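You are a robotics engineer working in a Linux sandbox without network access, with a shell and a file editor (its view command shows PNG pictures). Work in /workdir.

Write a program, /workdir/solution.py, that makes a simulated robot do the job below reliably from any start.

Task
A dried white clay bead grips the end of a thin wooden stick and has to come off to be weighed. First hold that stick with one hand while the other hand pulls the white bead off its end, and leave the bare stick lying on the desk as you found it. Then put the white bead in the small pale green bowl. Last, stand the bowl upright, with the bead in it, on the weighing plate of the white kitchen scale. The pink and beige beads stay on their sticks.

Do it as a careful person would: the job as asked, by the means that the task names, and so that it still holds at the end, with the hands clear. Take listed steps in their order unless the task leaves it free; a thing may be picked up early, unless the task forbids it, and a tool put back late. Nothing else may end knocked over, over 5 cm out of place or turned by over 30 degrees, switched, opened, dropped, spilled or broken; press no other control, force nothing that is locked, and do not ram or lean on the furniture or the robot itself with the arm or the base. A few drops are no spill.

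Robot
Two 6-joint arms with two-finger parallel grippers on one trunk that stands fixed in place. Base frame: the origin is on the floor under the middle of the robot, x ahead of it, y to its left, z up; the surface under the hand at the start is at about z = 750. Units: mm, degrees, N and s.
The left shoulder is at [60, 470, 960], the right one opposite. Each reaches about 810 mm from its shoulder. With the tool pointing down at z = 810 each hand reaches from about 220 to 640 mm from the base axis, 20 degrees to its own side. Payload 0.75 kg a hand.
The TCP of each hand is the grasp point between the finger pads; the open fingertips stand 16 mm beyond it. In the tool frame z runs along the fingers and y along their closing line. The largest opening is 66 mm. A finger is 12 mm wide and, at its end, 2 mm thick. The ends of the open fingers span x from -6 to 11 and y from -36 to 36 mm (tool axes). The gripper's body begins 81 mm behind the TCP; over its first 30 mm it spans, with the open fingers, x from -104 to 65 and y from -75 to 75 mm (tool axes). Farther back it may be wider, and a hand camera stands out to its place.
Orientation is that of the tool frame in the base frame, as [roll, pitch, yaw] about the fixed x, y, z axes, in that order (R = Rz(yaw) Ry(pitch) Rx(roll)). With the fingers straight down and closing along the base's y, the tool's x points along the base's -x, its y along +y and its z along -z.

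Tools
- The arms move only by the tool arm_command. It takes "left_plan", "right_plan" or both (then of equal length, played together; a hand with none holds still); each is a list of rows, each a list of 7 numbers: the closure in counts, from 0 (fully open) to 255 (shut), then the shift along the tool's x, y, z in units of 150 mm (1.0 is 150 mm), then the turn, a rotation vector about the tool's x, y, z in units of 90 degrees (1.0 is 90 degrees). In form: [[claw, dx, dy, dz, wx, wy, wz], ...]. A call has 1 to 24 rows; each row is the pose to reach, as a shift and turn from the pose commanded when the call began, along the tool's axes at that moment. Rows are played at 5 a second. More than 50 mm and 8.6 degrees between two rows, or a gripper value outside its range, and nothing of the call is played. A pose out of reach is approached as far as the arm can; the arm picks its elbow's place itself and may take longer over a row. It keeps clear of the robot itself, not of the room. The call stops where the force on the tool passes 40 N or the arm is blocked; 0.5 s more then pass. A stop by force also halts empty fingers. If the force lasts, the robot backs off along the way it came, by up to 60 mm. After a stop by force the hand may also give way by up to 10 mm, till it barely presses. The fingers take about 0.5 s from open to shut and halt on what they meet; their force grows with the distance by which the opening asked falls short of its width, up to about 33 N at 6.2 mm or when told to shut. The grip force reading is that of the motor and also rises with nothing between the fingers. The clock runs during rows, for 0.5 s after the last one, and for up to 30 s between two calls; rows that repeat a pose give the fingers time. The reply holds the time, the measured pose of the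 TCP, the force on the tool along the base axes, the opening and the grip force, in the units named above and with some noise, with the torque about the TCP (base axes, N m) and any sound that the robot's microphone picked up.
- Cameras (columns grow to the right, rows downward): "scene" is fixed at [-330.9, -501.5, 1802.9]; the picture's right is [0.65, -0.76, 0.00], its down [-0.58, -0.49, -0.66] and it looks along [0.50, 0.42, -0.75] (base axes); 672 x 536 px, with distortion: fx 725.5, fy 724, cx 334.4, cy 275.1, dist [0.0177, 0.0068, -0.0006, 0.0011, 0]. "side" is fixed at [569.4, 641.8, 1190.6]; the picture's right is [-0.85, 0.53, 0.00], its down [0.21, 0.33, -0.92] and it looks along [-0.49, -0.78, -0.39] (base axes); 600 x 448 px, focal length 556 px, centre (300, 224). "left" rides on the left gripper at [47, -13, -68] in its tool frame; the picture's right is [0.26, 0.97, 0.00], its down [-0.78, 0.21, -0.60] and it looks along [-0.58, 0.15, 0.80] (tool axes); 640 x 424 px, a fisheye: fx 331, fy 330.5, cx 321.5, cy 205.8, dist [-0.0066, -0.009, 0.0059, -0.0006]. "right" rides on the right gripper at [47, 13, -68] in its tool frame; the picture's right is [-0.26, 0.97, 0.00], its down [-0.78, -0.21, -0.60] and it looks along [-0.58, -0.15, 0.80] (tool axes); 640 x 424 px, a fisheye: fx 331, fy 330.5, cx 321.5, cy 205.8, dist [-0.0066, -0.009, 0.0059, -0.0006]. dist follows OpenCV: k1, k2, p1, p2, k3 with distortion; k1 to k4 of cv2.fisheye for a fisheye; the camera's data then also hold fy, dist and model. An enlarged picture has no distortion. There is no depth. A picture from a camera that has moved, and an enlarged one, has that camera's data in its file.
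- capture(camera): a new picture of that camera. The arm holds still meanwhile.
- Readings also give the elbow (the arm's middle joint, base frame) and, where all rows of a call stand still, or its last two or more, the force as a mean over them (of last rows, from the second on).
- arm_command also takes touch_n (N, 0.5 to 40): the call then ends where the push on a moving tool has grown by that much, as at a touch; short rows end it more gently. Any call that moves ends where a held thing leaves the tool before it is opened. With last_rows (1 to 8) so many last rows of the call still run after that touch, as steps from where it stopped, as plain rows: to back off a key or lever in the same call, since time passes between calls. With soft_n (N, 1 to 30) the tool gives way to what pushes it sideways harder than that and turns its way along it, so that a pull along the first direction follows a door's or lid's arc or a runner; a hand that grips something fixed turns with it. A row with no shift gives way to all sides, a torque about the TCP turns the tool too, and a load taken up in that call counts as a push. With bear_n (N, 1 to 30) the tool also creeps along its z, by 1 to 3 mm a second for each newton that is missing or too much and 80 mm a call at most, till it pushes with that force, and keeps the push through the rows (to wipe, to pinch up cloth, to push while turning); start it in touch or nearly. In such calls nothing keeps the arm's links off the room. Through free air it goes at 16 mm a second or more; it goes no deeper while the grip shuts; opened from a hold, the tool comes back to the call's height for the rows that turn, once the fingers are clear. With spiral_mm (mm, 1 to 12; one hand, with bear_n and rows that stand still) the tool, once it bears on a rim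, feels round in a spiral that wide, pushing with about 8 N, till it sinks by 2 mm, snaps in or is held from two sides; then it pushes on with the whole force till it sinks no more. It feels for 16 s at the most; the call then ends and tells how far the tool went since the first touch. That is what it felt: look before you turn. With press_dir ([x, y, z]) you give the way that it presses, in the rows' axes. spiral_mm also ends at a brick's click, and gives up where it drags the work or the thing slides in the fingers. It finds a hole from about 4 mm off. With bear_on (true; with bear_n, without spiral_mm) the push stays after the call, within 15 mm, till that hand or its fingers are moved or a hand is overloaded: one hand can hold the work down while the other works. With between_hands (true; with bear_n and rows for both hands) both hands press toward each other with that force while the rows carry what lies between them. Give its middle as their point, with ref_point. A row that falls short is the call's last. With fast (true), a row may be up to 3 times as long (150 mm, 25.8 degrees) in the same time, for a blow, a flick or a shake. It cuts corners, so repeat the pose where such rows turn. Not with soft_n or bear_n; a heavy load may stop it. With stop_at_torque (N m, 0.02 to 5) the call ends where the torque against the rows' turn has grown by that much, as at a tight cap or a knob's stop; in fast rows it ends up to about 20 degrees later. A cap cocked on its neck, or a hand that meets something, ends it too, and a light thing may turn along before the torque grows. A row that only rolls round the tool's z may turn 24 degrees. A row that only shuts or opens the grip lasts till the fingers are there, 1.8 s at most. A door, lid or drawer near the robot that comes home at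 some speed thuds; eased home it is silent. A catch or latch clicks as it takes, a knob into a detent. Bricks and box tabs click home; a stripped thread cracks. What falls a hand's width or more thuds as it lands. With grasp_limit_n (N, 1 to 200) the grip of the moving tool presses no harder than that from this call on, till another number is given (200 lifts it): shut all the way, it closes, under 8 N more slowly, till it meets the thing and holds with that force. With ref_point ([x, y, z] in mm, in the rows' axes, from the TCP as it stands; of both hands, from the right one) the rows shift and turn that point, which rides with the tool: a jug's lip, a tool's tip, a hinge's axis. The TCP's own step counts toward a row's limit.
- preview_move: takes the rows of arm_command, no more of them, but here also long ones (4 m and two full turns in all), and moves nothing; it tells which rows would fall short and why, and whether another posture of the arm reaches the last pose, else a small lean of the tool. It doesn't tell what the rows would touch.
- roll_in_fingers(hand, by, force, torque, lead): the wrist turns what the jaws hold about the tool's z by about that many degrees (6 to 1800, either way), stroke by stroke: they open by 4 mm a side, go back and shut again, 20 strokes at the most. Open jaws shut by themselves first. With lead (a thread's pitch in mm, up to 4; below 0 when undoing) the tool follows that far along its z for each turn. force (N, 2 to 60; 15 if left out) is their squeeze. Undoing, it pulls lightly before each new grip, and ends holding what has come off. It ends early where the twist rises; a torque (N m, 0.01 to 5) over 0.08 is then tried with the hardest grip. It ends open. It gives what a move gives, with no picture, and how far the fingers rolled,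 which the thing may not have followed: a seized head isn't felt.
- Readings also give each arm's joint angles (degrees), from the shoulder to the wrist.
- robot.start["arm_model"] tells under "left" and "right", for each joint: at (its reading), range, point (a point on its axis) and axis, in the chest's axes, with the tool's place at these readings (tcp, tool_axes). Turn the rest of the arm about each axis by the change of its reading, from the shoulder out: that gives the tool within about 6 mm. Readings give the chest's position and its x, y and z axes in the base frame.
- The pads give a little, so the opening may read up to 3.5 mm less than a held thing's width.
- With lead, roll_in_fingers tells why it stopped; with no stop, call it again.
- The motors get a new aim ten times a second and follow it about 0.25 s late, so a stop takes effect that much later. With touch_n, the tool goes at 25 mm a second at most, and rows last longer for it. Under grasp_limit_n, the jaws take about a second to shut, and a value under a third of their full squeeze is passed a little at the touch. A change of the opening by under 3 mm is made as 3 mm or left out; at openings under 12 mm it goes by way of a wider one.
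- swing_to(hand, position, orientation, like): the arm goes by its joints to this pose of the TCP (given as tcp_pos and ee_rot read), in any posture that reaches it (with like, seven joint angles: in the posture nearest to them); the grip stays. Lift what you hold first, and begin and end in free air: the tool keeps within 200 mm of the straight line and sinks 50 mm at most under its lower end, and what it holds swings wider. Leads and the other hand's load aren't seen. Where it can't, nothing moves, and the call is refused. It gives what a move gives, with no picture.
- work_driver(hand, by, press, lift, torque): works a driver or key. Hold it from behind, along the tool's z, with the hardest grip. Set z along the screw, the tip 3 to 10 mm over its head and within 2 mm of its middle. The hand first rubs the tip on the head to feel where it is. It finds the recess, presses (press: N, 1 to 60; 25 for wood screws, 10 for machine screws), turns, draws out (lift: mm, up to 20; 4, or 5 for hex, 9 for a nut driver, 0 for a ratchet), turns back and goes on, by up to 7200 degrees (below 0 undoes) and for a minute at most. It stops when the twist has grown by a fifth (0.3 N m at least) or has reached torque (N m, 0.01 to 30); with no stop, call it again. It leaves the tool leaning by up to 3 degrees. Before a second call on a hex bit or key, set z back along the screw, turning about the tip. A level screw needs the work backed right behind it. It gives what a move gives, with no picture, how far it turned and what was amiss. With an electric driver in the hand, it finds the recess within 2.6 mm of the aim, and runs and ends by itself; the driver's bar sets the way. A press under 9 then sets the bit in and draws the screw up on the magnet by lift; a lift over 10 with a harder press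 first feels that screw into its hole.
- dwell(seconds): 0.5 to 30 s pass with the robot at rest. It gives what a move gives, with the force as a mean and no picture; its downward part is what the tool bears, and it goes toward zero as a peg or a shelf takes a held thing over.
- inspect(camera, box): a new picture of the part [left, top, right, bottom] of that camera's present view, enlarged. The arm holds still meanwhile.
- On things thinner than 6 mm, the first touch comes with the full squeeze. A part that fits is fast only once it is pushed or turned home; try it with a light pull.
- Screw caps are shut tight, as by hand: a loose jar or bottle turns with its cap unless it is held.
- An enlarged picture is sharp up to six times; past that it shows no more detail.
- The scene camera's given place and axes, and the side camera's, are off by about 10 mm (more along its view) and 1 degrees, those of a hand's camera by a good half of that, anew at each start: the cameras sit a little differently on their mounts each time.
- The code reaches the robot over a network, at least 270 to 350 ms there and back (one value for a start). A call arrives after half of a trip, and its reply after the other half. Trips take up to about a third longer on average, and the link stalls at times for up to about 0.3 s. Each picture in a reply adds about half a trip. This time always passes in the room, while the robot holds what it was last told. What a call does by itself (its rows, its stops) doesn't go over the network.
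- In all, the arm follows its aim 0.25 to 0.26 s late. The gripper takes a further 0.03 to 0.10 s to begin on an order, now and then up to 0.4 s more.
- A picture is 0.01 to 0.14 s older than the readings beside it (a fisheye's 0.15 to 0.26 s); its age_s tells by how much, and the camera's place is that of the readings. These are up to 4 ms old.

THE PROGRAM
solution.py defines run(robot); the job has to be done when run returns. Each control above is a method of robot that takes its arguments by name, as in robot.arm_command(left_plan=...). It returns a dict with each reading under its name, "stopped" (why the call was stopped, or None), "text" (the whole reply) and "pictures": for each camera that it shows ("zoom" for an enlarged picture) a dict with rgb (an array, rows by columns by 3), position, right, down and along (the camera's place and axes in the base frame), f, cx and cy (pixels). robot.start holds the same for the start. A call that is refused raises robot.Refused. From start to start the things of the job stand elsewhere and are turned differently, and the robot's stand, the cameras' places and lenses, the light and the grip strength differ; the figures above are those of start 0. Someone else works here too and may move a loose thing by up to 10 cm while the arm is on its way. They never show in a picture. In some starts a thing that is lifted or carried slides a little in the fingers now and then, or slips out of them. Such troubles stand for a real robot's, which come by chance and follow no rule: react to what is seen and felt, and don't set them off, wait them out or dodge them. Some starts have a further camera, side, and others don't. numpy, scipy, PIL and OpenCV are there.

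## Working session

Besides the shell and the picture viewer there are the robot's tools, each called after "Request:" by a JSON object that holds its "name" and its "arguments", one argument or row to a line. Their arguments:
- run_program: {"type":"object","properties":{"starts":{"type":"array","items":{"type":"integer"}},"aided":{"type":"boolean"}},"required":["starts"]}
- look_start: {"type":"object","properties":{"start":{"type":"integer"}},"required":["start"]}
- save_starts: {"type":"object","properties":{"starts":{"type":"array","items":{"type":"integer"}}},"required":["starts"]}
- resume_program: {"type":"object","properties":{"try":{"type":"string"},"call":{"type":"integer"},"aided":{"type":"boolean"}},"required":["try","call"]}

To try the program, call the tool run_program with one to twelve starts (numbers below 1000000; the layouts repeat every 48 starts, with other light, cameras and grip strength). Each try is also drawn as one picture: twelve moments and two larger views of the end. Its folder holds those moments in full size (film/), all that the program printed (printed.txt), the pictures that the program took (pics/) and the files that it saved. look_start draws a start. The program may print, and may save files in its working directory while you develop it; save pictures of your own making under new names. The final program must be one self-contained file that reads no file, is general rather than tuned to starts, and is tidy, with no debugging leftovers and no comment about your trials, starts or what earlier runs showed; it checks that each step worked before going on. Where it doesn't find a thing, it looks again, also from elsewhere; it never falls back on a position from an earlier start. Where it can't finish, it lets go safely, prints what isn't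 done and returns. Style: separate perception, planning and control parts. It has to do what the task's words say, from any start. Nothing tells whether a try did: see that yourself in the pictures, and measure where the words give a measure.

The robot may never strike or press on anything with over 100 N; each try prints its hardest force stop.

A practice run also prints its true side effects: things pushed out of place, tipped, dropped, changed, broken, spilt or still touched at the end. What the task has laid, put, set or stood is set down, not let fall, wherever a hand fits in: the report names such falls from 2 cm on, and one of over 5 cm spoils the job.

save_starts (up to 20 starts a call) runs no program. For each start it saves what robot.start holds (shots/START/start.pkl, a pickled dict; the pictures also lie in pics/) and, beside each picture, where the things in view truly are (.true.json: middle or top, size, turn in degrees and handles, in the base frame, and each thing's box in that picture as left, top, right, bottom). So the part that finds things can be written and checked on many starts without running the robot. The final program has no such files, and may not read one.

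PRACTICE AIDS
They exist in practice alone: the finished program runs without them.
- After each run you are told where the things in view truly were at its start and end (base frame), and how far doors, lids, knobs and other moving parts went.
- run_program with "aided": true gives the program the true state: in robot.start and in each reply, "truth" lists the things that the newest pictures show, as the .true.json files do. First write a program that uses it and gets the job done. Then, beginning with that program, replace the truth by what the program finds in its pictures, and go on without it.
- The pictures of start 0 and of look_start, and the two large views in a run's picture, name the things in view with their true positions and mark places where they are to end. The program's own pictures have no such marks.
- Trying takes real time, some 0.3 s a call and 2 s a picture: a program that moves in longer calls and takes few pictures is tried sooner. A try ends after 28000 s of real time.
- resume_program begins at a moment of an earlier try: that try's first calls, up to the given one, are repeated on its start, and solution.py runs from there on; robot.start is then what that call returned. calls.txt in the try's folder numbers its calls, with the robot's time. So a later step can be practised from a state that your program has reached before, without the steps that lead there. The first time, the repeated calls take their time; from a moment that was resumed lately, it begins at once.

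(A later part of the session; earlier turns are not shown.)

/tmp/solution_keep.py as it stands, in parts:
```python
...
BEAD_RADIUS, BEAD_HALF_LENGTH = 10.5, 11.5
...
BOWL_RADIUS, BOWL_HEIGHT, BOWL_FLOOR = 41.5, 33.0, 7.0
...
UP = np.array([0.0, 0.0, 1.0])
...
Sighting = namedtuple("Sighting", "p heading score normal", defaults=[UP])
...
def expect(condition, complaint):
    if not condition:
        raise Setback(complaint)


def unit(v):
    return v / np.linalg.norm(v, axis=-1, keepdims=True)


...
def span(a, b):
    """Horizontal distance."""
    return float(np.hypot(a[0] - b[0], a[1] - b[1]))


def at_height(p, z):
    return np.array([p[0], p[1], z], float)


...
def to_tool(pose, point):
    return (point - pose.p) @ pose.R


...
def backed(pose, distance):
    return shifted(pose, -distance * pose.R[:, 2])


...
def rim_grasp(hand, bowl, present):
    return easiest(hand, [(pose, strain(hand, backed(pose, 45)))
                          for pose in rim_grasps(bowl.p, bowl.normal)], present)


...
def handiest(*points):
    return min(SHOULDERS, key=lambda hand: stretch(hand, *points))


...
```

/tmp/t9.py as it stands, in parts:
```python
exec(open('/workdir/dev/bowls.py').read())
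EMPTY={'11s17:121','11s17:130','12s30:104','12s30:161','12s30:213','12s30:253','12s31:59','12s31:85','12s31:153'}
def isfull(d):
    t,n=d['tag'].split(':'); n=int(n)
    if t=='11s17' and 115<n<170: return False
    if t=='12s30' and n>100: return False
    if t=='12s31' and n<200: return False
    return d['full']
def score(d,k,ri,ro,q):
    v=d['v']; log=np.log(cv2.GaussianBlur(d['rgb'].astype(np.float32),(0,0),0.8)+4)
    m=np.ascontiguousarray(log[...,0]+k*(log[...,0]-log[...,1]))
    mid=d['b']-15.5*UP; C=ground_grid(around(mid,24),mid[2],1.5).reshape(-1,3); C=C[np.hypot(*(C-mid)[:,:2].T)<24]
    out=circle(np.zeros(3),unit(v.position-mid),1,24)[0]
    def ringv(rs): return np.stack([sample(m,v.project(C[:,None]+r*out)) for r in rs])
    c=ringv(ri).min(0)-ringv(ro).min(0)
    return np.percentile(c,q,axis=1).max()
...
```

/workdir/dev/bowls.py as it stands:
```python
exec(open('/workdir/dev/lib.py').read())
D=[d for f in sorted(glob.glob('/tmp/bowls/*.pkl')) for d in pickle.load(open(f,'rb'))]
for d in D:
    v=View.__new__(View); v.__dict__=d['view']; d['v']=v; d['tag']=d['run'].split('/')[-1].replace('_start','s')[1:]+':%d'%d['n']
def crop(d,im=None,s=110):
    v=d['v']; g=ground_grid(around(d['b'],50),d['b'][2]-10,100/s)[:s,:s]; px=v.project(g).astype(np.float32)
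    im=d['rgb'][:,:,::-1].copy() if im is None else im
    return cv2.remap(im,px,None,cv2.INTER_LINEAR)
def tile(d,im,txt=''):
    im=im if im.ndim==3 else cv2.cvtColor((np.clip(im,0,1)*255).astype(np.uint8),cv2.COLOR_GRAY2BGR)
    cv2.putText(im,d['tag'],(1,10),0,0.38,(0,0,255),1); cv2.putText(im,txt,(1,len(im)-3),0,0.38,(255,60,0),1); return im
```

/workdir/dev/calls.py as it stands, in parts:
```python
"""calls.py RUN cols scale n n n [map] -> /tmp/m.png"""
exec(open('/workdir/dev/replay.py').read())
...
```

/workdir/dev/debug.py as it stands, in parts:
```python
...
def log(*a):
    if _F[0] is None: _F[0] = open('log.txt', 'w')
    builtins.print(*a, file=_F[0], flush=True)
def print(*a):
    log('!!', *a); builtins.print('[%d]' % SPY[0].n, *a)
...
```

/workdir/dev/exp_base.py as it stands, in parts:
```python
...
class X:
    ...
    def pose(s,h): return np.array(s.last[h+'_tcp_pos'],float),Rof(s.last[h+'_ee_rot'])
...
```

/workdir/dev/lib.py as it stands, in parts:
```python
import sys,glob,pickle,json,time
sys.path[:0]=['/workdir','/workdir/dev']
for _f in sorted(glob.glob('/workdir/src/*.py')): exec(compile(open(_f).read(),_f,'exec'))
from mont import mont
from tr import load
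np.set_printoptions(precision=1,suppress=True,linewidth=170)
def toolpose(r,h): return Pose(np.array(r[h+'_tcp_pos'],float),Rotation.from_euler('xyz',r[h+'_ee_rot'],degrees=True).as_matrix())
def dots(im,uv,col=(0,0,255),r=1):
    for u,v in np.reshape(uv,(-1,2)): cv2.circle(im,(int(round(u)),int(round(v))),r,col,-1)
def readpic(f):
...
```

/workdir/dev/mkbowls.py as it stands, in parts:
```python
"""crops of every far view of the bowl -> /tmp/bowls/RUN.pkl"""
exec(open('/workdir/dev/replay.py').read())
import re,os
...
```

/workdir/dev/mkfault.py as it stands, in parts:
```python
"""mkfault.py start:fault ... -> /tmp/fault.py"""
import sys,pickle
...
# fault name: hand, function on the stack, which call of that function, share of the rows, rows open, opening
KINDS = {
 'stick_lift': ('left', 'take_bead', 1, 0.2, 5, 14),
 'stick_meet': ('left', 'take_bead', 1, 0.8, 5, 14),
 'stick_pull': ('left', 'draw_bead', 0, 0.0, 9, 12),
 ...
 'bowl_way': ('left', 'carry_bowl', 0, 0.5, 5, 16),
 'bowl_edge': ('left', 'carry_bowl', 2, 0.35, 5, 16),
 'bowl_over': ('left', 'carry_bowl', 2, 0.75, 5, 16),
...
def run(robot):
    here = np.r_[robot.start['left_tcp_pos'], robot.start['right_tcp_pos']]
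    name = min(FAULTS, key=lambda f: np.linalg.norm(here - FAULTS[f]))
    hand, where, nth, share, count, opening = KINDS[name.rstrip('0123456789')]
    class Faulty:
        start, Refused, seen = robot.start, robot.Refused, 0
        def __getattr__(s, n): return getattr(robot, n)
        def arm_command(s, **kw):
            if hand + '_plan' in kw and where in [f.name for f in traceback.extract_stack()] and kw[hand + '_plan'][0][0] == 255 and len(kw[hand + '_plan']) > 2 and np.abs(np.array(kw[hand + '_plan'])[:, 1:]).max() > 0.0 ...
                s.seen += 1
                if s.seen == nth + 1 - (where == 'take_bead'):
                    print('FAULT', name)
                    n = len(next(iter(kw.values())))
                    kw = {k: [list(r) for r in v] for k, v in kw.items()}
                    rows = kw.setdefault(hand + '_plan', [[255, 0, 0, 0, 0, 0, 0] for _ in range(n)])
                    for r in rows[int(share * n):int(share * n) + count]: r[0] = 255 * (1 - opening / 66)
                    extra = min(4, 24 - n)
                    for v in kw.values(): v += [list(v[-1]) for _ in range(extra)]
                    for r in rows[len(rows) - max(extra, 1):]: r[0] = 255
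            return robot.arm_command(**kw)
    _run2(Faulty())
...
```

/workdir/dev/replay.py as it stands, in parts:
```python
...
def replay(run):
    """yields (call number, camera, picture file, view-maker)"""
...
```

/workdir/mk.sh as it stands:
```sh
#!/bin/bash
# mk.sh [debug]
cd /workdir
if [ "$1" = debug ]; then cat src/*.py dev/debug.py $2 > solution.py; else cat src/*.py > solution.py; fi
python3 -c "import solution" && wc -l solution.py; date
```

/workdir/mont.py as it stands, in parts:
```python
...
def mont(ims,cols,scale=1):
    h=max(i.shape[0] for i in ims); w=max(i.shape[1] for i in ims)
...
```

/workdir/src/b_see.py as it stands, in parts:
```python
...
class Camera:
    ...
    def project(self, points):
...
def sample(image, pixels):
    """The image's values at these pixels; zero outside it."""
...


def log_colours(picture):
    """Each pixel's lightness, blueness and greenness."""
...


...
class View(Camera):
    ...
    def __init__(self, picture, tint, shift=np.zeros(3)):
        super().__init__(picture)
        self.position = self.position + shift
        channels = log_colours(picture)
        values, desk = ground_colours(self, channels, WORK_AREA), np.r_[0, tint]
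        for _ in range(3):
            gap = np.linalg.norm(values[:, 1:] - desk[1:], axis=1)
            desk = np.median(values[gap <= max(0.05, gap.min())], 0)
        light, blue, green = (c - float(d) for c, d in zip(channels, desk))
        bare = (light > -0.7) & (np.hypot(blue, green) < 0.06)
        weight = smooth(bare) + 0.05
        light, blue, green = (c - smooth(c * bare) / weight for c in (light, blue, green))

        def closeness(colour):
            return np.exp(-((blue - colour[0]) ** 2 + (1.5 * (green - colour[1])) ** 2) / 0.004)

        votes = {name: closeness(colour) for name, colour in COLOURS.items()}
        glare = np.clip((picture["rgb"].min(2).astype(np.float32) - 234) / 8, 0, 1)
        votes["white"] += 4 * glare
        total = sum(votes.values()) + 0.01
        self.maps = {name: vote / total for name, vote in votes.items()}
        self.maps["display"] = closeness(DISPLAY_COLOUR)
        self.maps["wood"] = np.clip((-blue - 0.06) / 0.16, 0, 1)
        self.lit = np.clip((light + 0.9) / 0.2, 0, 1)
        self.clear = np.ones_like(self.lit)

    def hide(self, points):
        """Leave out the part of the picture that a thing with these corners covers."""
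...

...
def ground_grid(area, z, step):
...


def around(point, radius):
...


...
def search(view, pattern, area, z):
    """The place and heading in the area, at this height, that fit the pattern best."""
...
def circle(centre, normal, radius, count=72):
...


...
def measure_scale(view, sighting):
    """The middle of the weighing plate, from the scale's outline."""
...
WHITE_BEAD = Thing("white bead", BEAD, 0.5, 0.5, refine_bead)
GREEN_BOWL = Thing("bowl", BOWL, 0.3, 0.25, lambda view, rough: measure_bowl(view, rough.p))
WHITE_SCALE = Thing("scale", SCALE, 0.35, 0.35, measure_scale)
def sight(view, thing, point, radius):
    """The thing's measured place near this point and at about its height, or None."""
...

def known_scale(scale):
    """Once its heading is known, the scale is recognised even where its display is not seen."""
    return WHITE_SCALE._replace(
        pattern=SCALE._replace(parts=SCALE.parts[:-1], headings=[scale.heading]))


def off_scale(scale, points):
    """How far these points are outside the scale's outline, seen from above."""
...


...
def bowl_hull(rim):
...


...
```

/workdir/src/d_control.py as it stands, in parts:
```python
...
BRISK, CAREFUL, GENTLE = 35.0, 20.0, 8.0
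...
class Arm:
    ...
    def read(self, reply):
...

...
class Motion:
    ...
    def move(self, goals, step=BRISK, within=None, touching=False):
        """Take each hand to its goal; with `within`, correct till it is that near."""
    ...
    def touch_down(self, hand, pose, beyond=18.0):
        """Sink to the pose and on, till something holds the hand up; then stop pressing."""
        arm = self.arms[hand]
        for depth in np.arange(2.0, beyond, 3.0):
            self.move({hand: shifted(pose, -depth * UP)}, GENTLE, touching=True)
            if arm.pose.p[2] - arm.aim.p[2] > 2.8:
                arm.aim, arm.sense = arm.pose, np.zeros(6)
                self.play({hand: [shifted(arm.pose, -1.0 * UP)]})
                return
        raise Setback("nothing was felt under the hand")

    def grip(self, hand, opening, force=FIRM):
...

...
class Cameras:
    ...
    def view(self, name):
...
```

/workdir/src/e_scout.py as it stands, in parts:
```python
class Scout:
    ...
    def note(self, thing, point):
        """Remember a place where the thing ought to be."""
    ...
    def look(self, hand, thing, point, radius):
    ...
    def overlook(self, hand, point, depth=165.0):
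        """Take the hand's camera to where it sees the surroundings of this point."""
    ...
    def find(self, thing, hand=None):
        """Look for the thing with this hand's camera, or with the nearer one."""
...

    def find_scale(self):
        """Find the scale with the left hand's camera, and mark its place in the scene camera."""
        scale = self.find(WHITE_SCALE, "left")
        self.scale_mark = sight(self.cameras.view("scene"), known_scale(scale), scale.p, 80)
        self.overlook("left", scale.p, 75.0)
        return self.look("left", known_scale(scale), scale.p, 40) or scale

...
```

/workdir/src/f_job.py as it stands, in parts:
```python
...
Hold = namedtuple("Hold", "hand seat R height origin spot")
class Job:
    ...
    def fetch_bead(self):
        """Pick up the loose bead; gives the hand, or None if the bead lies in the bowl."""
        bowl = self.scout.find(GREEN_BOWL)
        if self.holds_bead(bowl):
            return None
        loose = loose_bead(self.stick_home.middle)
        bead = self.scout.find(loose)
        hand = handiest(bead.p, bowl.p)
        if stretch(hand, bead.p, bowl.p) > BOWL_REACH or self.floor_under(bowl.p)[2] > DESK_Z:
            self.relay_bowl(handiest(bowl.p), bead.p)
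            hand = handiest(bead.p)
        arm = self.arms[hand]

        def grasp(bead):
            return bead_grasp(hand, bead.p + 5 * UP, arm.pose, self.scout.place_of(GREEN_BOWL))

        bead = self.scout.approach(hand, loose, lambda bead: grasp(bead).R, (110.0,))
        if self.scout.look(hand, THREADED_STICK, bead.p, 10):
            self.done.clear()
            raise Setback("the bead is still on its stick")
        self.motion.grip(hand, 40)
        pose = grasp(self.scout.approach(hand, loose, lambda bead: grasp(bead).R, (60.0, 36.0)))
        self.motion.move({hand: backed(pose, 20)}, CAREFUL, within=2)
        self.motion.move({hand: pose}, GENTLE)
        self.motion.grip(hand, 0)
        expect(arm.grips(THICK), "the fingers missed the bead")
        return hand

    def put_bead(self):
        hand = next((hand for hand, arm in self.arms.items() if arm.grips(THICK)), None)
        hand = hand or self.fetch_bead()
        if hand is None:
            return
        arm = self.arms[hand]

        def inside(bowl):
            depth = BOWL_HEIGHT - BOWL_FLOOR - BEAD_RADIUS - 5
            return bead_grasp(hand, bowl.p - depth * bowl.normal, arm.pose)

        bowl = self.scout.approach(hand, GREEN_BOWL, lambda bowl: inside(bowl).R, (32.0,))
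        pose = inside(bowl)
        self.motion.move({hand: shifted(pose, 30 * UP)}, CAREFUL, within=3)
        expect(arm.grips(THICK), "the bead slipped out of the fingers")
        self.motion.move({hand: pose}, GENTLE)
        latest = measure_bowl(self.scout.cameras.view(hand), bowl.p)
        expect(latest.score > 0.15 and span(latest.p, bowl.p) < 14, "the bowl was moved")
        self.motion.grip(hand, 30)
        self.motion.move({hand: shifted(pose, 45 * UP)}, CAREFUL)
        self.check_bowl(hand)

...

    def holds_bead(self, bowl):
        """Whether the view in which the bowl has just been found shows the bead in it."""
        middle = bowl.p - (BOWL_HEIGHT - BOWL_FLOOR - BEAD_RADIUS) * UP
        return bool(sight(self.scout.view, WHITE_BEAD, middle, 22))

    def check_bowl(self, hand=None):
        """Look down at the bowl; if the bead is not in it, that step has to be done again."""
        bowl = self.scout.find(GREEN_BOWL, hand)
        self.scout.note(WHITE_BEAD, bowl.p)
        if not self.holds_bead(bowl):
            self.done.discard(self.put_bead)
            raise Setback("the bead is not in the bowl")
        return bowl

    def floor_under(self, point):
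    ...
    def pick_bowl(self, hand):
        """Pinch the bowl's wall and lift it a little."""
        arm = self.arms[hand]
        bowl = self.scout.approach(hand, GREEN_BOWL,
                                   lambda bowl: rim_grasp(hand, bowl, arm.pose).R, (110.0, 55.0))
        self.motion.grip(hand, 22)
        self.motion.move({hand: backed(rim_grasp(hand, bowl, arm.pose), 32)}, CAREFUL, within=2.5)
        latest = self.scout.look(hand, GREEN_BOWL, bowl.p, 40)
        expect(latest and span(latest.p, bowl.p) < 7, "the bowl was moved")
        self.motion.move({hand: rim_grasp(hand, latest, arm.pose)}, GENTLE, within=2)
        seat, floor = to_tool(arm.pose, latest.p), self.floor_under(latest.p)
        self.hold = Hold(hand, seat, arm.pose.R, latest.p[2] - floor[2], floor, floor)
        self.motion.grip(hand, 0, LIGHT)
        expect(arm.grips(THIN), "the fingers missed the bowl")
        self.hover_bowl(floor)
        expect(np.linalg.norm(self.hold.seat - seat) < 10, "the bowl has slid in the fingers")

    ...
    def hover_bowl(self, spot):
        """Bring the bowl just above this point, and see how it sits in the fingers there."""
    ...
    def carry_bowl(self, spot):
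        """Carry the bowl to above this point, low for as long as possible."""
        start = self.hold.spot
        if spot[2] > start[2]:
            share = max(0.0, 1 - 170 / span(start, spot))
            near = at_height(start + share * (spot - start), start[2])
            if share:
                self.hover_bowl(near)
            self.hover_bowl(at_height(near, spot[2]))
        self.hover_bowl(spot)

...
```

```bash
cd /workdir; for r in 12 16 17 30 33; do echo == $r; awk '/carry_bowl/{s=NR} {a[NR]=$0} END{for(i=s-5;i<=NR-6;i++)print a[i]}' runs/016_start$r/log.txt | cut -c1-112; done; grep -B8 -A3 "STOP" runs/016_start16/log.txt | cut -c1-140
```

```text
== 12
  163 see bowl [310.7 -56.  780.7] h 0.0 fit 0.58 out 0.61 [-0.7 -0.6] 
  166 mv t=262 l [333.  -23.3 781.4] e [-0.4 -0.   1. ] F [-0.3, 0.9, 3.5] w 21.6 q [-56 -29  56 -18  57 -16]
  167 grip left (0, 6.5) w 5.4 g 6.6
  169 mv t=268 l [333.4 -23.  798.2] e [ 0.4  0.3 -2.2] F [14.9, -21.0, -6.3] w 4.9 q [-56 -31  55 -17  59 -17]
  170 measure_bowl [309.8 -55.4 796.4] d [-1.2  0.3 -0.9] out 0.47 [-2.3  1. ]
>> carry_bowl [329.4 298.1 768. ]
  172 mv t=273 l [326.2 166.8 804.6] e [ 1.6 -1.4  3.3] F [-10.2, 8.8, 3.0] w 4.6 q [-43 -58 107 -25  31 -22]
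  173 measure_bowl [322.3 127.2 801.8] d [ 0.1  0.3 -1.7] out 0.42 [-3.   0.6]
  174 mv t=275 l [324.4 168.9 819.1] e [-0.   1.  -1.9] F [-1.5, 2.5, -11.5] w 4.6 q [-43 -60 106 -22  35 -25]
  175 measure_bowl [320.2 129.2 816.2] d [-0.2 -0.2  0.5] out 0.40 [-2.2 -0.3]
  176 mv t=279 l [324.6 336.1 823.3] e [-2.1 -1.9  2.8] F [11.8, -5.0, -8.9] w 4.3 q [-16 -74 127 -31  32   0]
  177 measure_bowl [327.5 296.6 820.6] d [ 0.3  0.3 -0.6] out 0.23 [-2.   0.6]
  vacated 0.000
>> set_bowl_down
  179 mv t=282 l [327.1 337.6 801.3] e [ 0.4 -0.4  1.8] F [-2.2, 3.0, 13.5] w 4.6 q [-16 -69 127 -34  28   3]
  180 mv t=283 l [328.4 337.9 798.8] e [ 1.7 -0.1  2.3] F [-2.1, 3.0, 14.4] w 5.1 q [-16 -69 127 -35  28   5]
  181 mv t=285 l [329.  337.6 795.2] e [ 2.3 -0.4  1.7] F [-0.9, 3.4, 10.2] w 6.5 q [-16 -68 127 -36  27   5]
  182 mv t=287 l [329.6 337.5 793.1] e [ 2.9 -0.5  2.6] F [-0.7, 2.6, 14.2] w 7.6 q [-16 -68 127 -37  27   6]
  183 mv t=289 l [330.3 337.6 791.3] e [ 3.6 -0.4  3.8] F [-2.7, 5.2, 16.4] w 8.4 q [-16 -67 127 -37  26   7]
  185 grip left (18,) w 17.8 g 0.1
  186 mv t=295 l [328.3 349.  833.6] e [ 0.9 -1.5 -0.9] F [-2.0, -1.4, -12.1] w 17.8 q [-14 -76 127 -29  35   0]
== 16
  126 see bowl [ 269.2 -103.4  782.9] h 0.0 fit 0.59 out 0.76 [ 0.6 -0.8] 
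  128 mv t=202 l [285.2 -68.6 783.2] e [-0.7 -1.3  1. ] F [2.2, -3.5, 5.3] w 22.1 q [-63 -28  53 -17  54 -34]
  129 grip left (0, 6.5) w 5.3 g 7.0
  131 mv t=208 l [285.4 -67.8 799.2] e [ 0.2  0.8 -3. ] F [11.2, -21.4, -6.0] w 5.1 q [-63 -29  53 -16  56 -35]
  132 measure_bowl [ 267.8 -102.1  800.5] d [-1.6  0.6  1.8] out 0.60 [-0.7 -1. ]
>> carry_bowl [326.6 203.6 768. ]
  135 mv t=213 l [300.6  74.6 801.3] e [ 0.4 -0.1  0.9] F [1.7, -1.9, 4.9] w 5.1 q [-54 -51  94 -21  34 -38]
  136 measure_bowl [296.1  36.  802.7] d [ 0.1 -0.4 -0.4] out 0.60 [-0.3 -0.5]
  137 mv t=215 l [299.5  75.1 817.1] e [-0.6 -0.  -1.7] F [-0.3, 1.7, -11.2] w 5.1 q [-54 -53  93 -19  37 -40]
  138 measure_bowl [295.1  36.3 818.3] d [ 0.3 -0.1  0.2] out 0.60 [-0. -1.]
  140 mv t=220 l [331.1 241.7 818.6] e [ 0.  -0.7  0. ] F [-9.5, 6.0, 1.9] w 5.1 q [-31 -65 115 -28  34  -9]
  141 measure_bowl [326.8 203.3 820.1] d [0.2 0.3 0.3] out 0.42 [-0.3 -1.2]
  vacated 0.000
>> set_bowl_down
  143 mv t=223 l [330.7 241.7 799. ] e [-0.1 -0.4  1.7] F [2.2, -1.4, 7.7] w 5.1 q [-31 -62 116 -32  31  -4]
  144 mv t=224 l [331.7 241.2 798.4] e [ 0.9 -0.9  4.1] F [1.5, 2.2, 13.4] w 5.1 q [-31 -62 116 -32  31  -4]
  146 grip left (18,) w 18.2 g 0.1
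  147 mv t=229 l [332.9 255.4 842.9] e [ 0.6 -0.3  1.8] F [-1.8, -1.1, -10.1] w 18.2 q [-29 -70 116 -27  38  -8]
== 17
  100 see bowl [ 245.9 -113.   794.9] h 0.0 fit 0.50 out 0.52 [2.2 3.5] 
  102 mv t=178 l [269.2 -80.6 792.9] e [ 0.7 -0.1  1.8] F [-10.4, 18.6, 2.9] w 21.8 q [-63 -27  52 -23  56 -22]
  103 grip left (0, 6.5) w 4.1 g 6.3
  105 mv t=183 l [269.5 -79.1 808.4] e [ 0.3  1.5 -3.5] F [-1.2, 0.4, -10.0] w 4.1 q [-63 -29  51 -22  58 -23]
  106 measure_bowl [ 248.4 -109.5  813.6] d [2.2 2.  3.3] out 0.33 [1.8 0.8]
>> carry_bowl [322.7 189.1 768. ]
  108 mv t=188 l [289.5  59.3 811.2] e [-0.7 -0.8  2.6] F [0.3, -1.9, 2.4] w 4.1 q [-54 -51  93 -29  35 -22]
  109 measure_bowl [281.3  23.3 816.5] d [ 1.2 -0.2 -0.4] out 0.31 [-0.2  2.1]
  110 mv t=190 l [290.6  61.1 825.3] e [ 1.6  0.8 -1.7] F [-0.4, 1.0, -10.5] w 4.1 q [-54 -53  93 -27  37 -24]
  111 measure_bowl [281.7  24.2 829.6] d [-0.8 -0.9 -0.5] out 0.33 [-0.2  2. ]
  113 mv t=195 l [331.8 225.5 828.9] e [ 0.2 -0.4  1.4] F [1.3, -0.7, 5.1] w 4.1 q [-31 -65 113 -35  39   7]
  114 measure_bowl [323.4 189.1 833.5] d [ 0.5  0.5 -0.2] out 0.29 [-0.6  2.5]
  vacated 0.000
>> set_bowl_down
  116 mv t=198 l [331.6 225.6 807.7] e [0.5 0.1 1. ] F [2.3, 0.5, 5.8] w 4.1 q [-31 -61 113 -37  36   9]
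  117 mv t=200 l [331.6 225.4 804.4] e [ 0.5 -0.1  0.7] F [3.5, 0.0, 7.0] w 4.1 q [-31 -61 114 -38  35  10]
  118 mv t=201 l [331.4 225.3 803.8] e [ 0.3 -0.2  3.1] F [0.7, 2.3, 8.8] w 4.1 q [-31 -61 114 -38  35  10]
  120 grip left (18,) w 18.4 g 0.1
  121 mv t=207 l [334.1 241.  846.4] e [-0.2 -0.9  0.8] F [-1.2, -1.8, -10.8] w 18.4 q [-28 -68 114 -32  42   6]
== 30
   97 see bowl [275.6 -98.2 777.3] h 0.0 fit 0.49 out 0.53 [ 0.2 -2.6] 
  100 mv t=168 l [292.7 -61.5 776.8] e [ 0.4  0.5 -1.2] F [2.5, -4.8, 4.5] w 21.8 q [-62 -27  52 -15  56 -35]
  101 grip left (0, 6.5) w 7.0 g 8.8
  103 mv t=173 l [292.6 -63.  794.7] e [-0.1 -1.5 -1.1] F [0.2, -2.0, -8.1] w 5.0 q [-62 -28  51 -15  58 -35]
  104 measure_bowl [276.  -97.7 795.8] d [0.5 2.  0.4] out 0.38 [-1.  -1.2]
>> carry_bowl [327.6 258.9 768. ]
  105 mv t=177 l [305.5 127.2 796.9] e [-1.3 -1.7  1.5] F [9.2, -12.0, -7.3] w 4.8 q [-49 -55 102 -22  33 -32]
  106 measure_bowl [301.4  88.7 796.5] d [-0.5 -0.3 -1.8] out 0.39 [ 0.  -0.8]
  107 mv t=179 l [307.  128.9 816.3] e [-0.3 -0.3  1.1] F [-1.6, 0.3, -10.0] w 5.0 q [-49 -57 101 -20  36 -34]
  108 measure_bowl [303.   90.3 815.5] d [ 0.3 -0.1 -0.1] out 0.39 [-0.  -1.2]
  110 mv t=184 l [324.2 297.7 815.3] e [-0.6  0.1 -0. ] F [3.7, 0.1, 5.4] w 5.0 q [-24 -70 123 -27  31 -12]
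  111 measure_bowl [327.8 259.3 814.5] d [ 0.6  0.2 -0. ] out 0.21 [ 0.7 -0.9]
  vacated 0.000
>> set_bowl_down
  113 mv t=188 l [324.8 298.1 797.1] e [0.  0.5 2.8] F [-3.6, 6.6, 12.0] w 5.8 q [-25 -67 124 -30  28  -9]
  114 mv t=190 l [325.7 296.6 795.2] e [ 0.9 -1.   3.9] F [-0.5, 4.1, 16.3] w 6.7 q [-25 -66 124 -31  27  -8]
  116 grip left (18,) w 18.0 g 0.0
  117 mv t=195 l [323.4 306.6 839.6] e [-0.2 -1.4  1. ] F [-0.5, -1.5, -10.4] w 18.0 q [-23 -75 123 -24  36 -14]
== 33
  101 see bowl [ 289.8 -116.8  777. ] h 0.0 fit 0.39 out 0.36 [ 0.5 -1. ] 
  104 mv t=164 l [298.5 -77.8 776.4] e [-1.4  0.5 -0.2] F [0.6, -2.1, 4.9] w 22.5 q [-63 -25  49 -14  54 -46]
  105 grip left (0, 6.5) w 7.6 g 7.4
  108 mv t=171 l [298.8 -77.9 795.4] e [ 0.3 -0.1  0. ] F [-0.1, -0.1, -11.1] w 5.0 q [-63 -27  48 -13  56 -46]
  109 measure_bowl [ 289.  -116.3  795.2] d [-1.1  0.6 -0.9] out 0.26 [-0.6 -0. ]
>> carry_bowl [330.1 302.4 768. ]
  111 mv t=177 l [317.7 172.6 799.5] e [ 0.9 -0.1  3.2] F [-2.4, 2.7, 2.9] w 5.0 q [-42 -58 109 -27  31 -20]
  112 measure_bowl [315.3 134.  799. ] d [ 0.5  0.9 -0.6] out 0.26 [-0.7  0.2]
  113 mv t=179 l [316.2 171.3 814.7] e [-0.1 -0.5 -0.2] F [0.6, 0.4, -10.9] w 5.0 q [-43 -60 108 -24  34 -24]
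  114 measure_bowl [313.7 131.9 814.1] d [-0.1 -0.8  0.2] out 0.26 [-0.4  0.3]
  115 mv t=182 l [325.5 338.  815.3] e [-0.3 -3.7  0.6] F [10.7, -4.7, -10.4] w 5.0 q [-15 -72 127 -32  33   2]
  116 measure_bowl [328.8 298.9 815.9] d [-0.6  0.3  0.6] out 0.20 [-0.8  0.1]
  vacated 0.000
>> set_bowl_down
  118 mv t=185 l [328.1 341.3 797.9] e [ 2.3 -0.4  4.2] F [-0.6, 1.3, 15.9] w 5.0 q [-15 -68 127 -35  29   5]
  120 grip left (18,) w 18.1 g 0.1
  121 mv t=191 l [327.3 354.2 842.6] e [ 1.2 -0.7  1.6] F [0.9, -2.0, -11.4] w 18.1 q [-12 -77 126 -27  38  -1]
   95 grip left (22,) w 22.3 g 0.1
   97 mv t=156 l [293.5 -55.8 811.7] e [ 0.3  0.6 -1.9] F [-1.2, 1.2, -8.9] w 22.3 q [-61 -31  54 -16  57 -34]
   98 see bowl [ 272.2 -101.6  783. ] h 0.0 fit 0.58 out 0.76 [ 0.7 -0.8] 
  100 mv t=160 l [289.  -66.5 784. ] e [ 0.1 -1.1  1.6] F [3.7, -4.1, 4.8] w 22.3 q [-62 -28  53 -16  54 -34]
  101 grip left (0, 6.5) w 5.1 g 7.0
  103 mv t=166 l [288.6 -65.6 800.3] e [-0.4  0.9 -2.7] F [11.4, -22.2, -6.5] w 5.1 q [-62 -29  52 -16  56 -35]
  104 measure_bowl [ 271.8 -100.   802.1] d [-0.2  0.8  3. ] out 0.60 [-0.3 -0.6]
>> carry_bowl [326.5 203.9 768. ]
   STOP 105 stopped in row 1 (left hand): the held thing left the tool; the commanded pose is now the measured one [[-10.4, 17.6, 1.1], [2.9
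!! While trying to stand the bowl on the scale: stopped in row 1 (left hand): the held thing left the tool; the commanded pose is now the me
>> weigh_bowl
  106 mv t=169 l [289.1 -64.5 820.8] e [ -0.9   2.  -14.2] F [0.4, 1.9, -9.0] w 0.0 q [-62 -31  52 -15  59 -37]
```

```bash
cd /workdir; cat > /tmp/t11.py <<'E'
exec(open('/workdir/dev/replay.py').read())
import re
ims=[]
for run in sys.argv[1:]:
    txt=open(run+'/log.txt').read()
    m=re.findall(r'(\d+) measure_bowl \[(.*?)\].*\n  vacated',txt)[-1]; N=int(m[0]); rim=np.array(m[1].split(),float)
    S=[x for x in re.findall(r'(\d+) see scale \[(.*?)\] h (\S+)',txt) if int(x[0])<N][-1]; sc=Sighting(np.array(S[1].split(),float),float(S[2]),1)
    for n,cam,f,v,pic,arms in replay(run):
        if n==N:
            v.hide(bowl_hull(rim)); k=known_scale(sc); r=search(v,k.pattern,around(sc.p,40),sc.p[2]); g=measure_scale(v,r); g2=measure_scale(v,sc)
            print(run,'rim',rim,'was',sc.p,'rough',r.p,'%.2f'%r.score,'fine',g.p,'%.2f'%g.score,'direct',g2.p,'%.2f'%g2.score)
            im=cv2.imread(f); ims+= [im, cv2.cvtColor((v.maps['white']*v.lit*200+55*v.lit).astype(np.uint8),cv2.COLOR_GRAY2BGR)]; break
cv2.imwrite('/tmp/m.png',mont(ims,4,0.55))
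E
python3 /tmp/t11.py runs/016_start{12,16,17,30,33} runs/012_start28
```

```text
runs/016_start12 rim [327.5 296.6 820.6] was [329.4 298.1 766.5] rough [289.4 302.1 766.5] 0.09 fine [290.1 300.  767.1] 0.19 direct [331.2 300.4 766.7] 0.19
runs/016_start16 rim [326.8 203.3 820.1] was [326.6 203.6 765.8] rough [314.6 203.6 765.8] 0.11 fine [313.1 199.9 767.8] 0.22 direct [327.9 199.6 767.3] 0.19
runs/016_start17 rim [323.4 189.1 833.5] was [322.7 189.1 769. ] rough [282.7 197.1 769. ] 0.06 fine [298.9 194.3 770.9] 0.13 direct [326.7 196.  769.2] 0.16
runs/016_start30 rim [327.8 259.3 814.5] was [327.6 258.9 764.3] rough [319.6 254.9 764.3] 0.04 fine [319.2 252.  764.2] 0.17 direct [328.2 251.6 764. ] 0.16
runs/016_start33 rim [328.8 298.9 815.9] was [330.1 302.4 765.5] rough [294.1 302.4 765.5] 0.02 fine [293.4 298.1 765.3] 0.13 direct [328.9 300.  765.2] 0.14
runs/012_start28 rim [382.1 250.6 808.7] was [381.4 251.8 763.4] rough [345.4 255.8 763.4] 0.08 fine [345.6 251.4 763.2] 0.19 direct [377.1 247.4 763.2] 0.17
```

View /tmp/m.png

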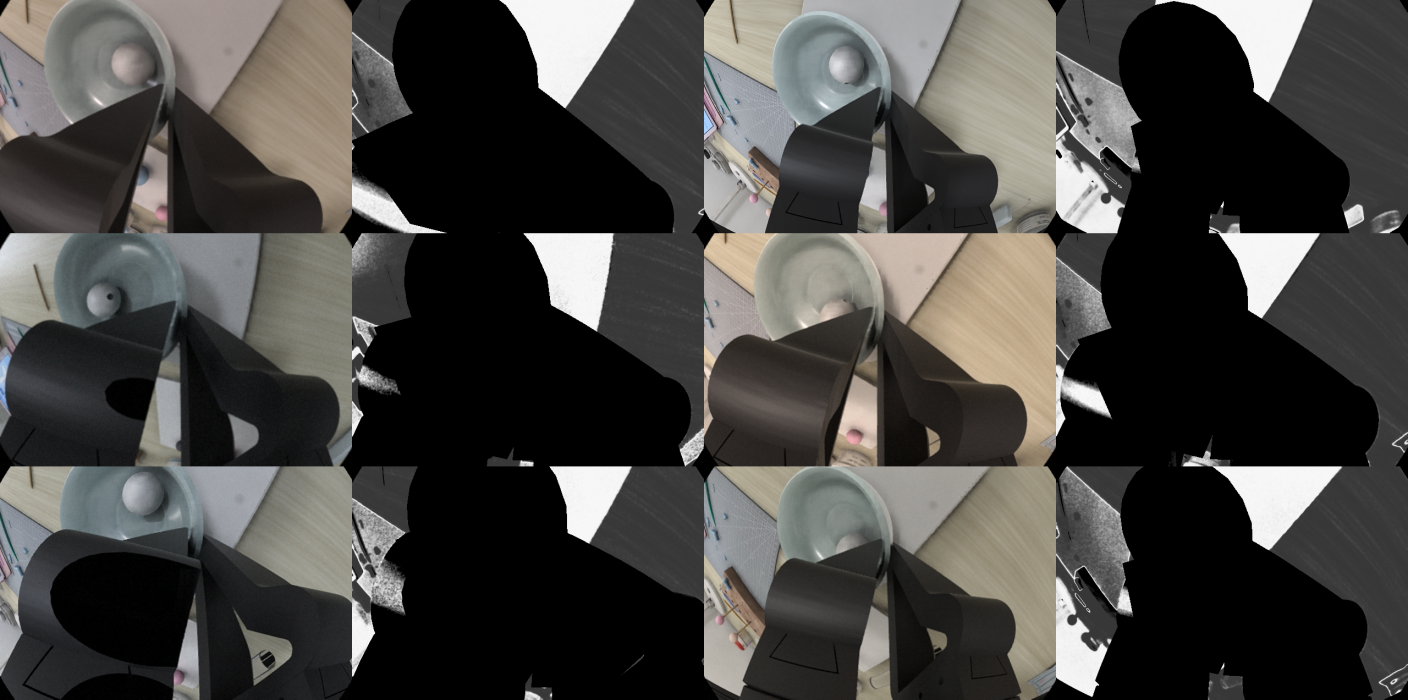

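```bash
cd /workdir; python3 - <<'E'
def sub(f,a,b,n=1):
    s=open(f).read(); assert s.count(a)>=1,(f,a); open(f,'w').write(s.replace(a,b) if n==0 else s.replace(a,b,n))
B='src/b_see.py'; D='src/d_control.py'; E_='src/e_scout.py'; F='src/f_job.py'
sub(B,'''        self.lit = np.clip(''','''        self.paleness = light - 3.5 * green
        self.lit = np.clip(''')
sub(B,'''def known_scale(scale):''','''def bead_in_bowl(view, bowl):
    """Whether a pale disc of the bead's size stands out in the bowl, most of the way round."""
    middle = bowl.p - (BOWL_HEIGHT - BOWL_FLOOR - BEAD_RADIUS) * bowl.normal
    centres = ground_grid(around(middle, 24), middle[2], 1.5).reshape(-1, 1, 3)
    centres = centres[np.linalg.norm(centres[:, 0] - middle, axis=1) < 24]
    outward = circle(np.zeros(3), unit(view.position - middle), 1.0, 24)[0]
    (inner, outer), seen = ([sample(image, view.project(centres + radius * outward))
                             for radius in (BEAD_RADIUS - 2, BEAD_RADIUS + 1.5)]
                            for image in (view.paleness, view.clear))
    return np.percentile((inner - outer) * np.minimum(*seen), 30, axis=1).max() > 0.22


def known_scale(scale):''')
sub(D,'''        """Sink to the pose and on, till something holds the hand up; then stop pressing."""
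        arm = self.arms[hand]
''','''        """Sink to the pose and on, till the hand is held up or the fingers are pried apart."""
        arm = self.arms[hand]
        opening = arm.opening
''')
sub(D,'if arm.pose.p[2] - arm.aim.p[2] > 2.8:','if arm.pose.p[2] - arm.aim.p[2] > 2.8 or arm.opening > opening + 1.0:')
sub(E_,'''    def find_scale(self):''','''    def find_bowl(self, hand=None):
        """Gives the bowl, and whether the bead shows in it, from far or else from nearer."""
        bowl = self.find(GREEN_BOWL, hand)
        if bead_in_bowl(self.view, bowl):
            return bowl, True
        hand = hand or handiest(bowl.p)
        self.overlook(hand, bowl.p, 90.0)
        nearer = self.look(hand, GREEN_BOWL, bowl.p, 60)
        return nearer or bowl, bool(nearer) and bead_in_bowl(self.view, nearer)

    def find_scale(self):''')
sub(F,'''        bowl = self.scout.find(GREEN_BOWL)
        if self.holds_bead(bowl):
            return None
''','''        bowl, filled = self.scout.find_bowl()
        if filled:
            return None
''')
sub(F,'''    def holds_bead(self, bowl):
        """Whether the view in which the bowl has just been found shows the bead in it."""
        middle = bowl.p - (BOWL_HEIGHT - BOWL_FLOOR - BEAD_RADIUS) * UP
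        return bool(sight(self.scout.view, WHITE_BEAD, middle, 22))

''','')
sub(F,'''        bowl = self.scout.find(GREEN_BOWL, hand)
        self.scout.note(WHITE_BEAD, bowl.p)
        if not self.holds_bead(bowl):
''','''        bowl, filled = self.scout.find_bowl(hand)
        self.scout.note(WHITE_BEAD, bowl.p)
        if not filled:
''')
sub(F,'''        self.motion.move({hand: backed(rim_grasp(hand, bowl, arm.pose), 32)}, CAREFUL, within=2.5)
        latest = self.scout.look(hand, GREEN_BOWL, bowl.p, 40)
        expect(latest and span(latest.p, bowl.p) < 7, "the bowl was moved")
        self.motion.move({hand: rim_grasp(hand, latest, arm.pose)}, GENTLE, within=2)
        seat, floor = to_tool(arm.pose, latest.p), self.floor_under(latest.p)
        self.hold = Hold(hand, seat, arm.pose.R, latest.p[2] - floor[2], floor, floor)
''','''        for _ in range(3):
            self.motion.move({hand: backed(rim_grasp(hand, bowl, arm.pose), 32)}, CAREFUL,
                             within=2.5)
            before, bowl = bowl, self.scout.look(hand, GREEN_BOWL, bowl.p, 40)
            expect(bowl and span(bowl.p, before.p) < 25, "the bowl is not where it was")
            if span(bowl.p, before.p) < 6:
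                break
        self.motion.move({hand: rim_grasp(hand, bowl, arm.pose)}, GENTLE, within=2)
        seat, floor = to_tool(arm.pose, bowl.p), self.floor_under(bowl.p)
        self.hold = Hold(hand, seat, arm.pose.R, bowl.p[2] - floor[2], floor, floor)
''')
sub(F,'''        if spot[2] > start[2]:
            share = max(0.0, 1 - 170 / span(start, spot))
            near = at_height(start + share * (spot - start), start[2])
            if share:
                self.hover_bowl(near)
            self.hover_bowl(at_height(near, spot[2]))
''','''        if spot[2] > start[2]:
            way = np.linspace(start, at_height(spot, start[2]), 50)
            clear = way[off_scale(self.scout.seen[WHITE_SCALE.name], way) > BOWL_RADIUS + 15]
            if len(clear) > 1:
                self.hover_bowl(clear[-1])
            self.hover_bowl(at_height(self.hold.spot, spot[2]))
''')
sub(F,'"the bowl was moved")\n        self.motion.grip(hand, 30)','"the bowl is not where it was")\n        self.motion.grip(hand, 30)')
E
cat > /tmp/t12.py <<'E'
exec(open('/workdir/dev/bowls.py').read())
exec(open('/tmp/t9.py').read().split('\n',1)[1].split('def score')[0])
src=open('/workdir/src/b_see.py').read(); f=src[src.index('def bead_in_bowl'):src.index('def known_scale')].replace(' > 0.22',''); exec(f)
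for d in D:
    l,b,g=log_colours(d); d['v'].paleness=l-3.5*g; d['s']=bead_in_bowl(d['v'],Sighting(d['b'],0,0))
for name,sel in (('far',lambda d:d['far']>200),('near',lambda d:d['far']<=200)):
    print(name,'full',sorted((round(float(d['s']),2),d['tag']) for d in D if sel(d) and isfull(d))[:5],'empty',sorted((round(float(d['s']),2),d['tag']) for d in D if sel(d) and not isfull(d))[-5:])
E
python3 /tmp/t12.py
```

```text
far full [(0.32, '11s14:56'), (0.33, '11s24:87'), (0.34, '11s19:85'), (0.34, '11s22:57'), (0.34, '16s12:120')] empty [(0.14, '11s19:4'), (0.14, '11s22:4'), (0.14, '11s24:4'), (0.14, '12s31:59'), (0.15, '12s27:4')]
near full [(0.38, '12s28:87'), (0.4, '10s8:63'), (0.41, '11s13:64'), (0.43, '16s17:63'), (0.44, '10s2:114')] empty [(0.04, '12s31:166'), (0.06, '11s17:134'), (0.11, '12s31:65'), (0.12, '12s31:118')]
```

```bash
cd /workdir; python3 dev/mkfault.py 32:bowl_edge 34:bowl_over 35:bowl_edge2 36:bead_wait 37:bare_way 38:bowl_over2; sed -i "s/'bowl_edge': ('left', 'carry_bowl', 2, 0.35/'bowl_edge': ('left', 'carry_bowl', 2, 0.25/" /tmp/fault.py; python3 - <<'E'
s=open('/tmp/fault.py').read()
s=s.replace("KINDS = {","KINDS = {\n 'bowl_edge2': ('left', 'carry_bowl', 2, 0.05, 5, 16),\n 'bowl_over2': ('left', 'carry_bowl', 2, 0.4, 5, 16),").replace("KINDS[name.rstrip('0123456789')]","KINDS[name]")
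open('/tmp/fault.py','w').write(s)
E
./mk.sh debug /tmp/fault.py
```

```text
1508 solution.py
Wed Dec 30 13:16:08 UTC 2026
```

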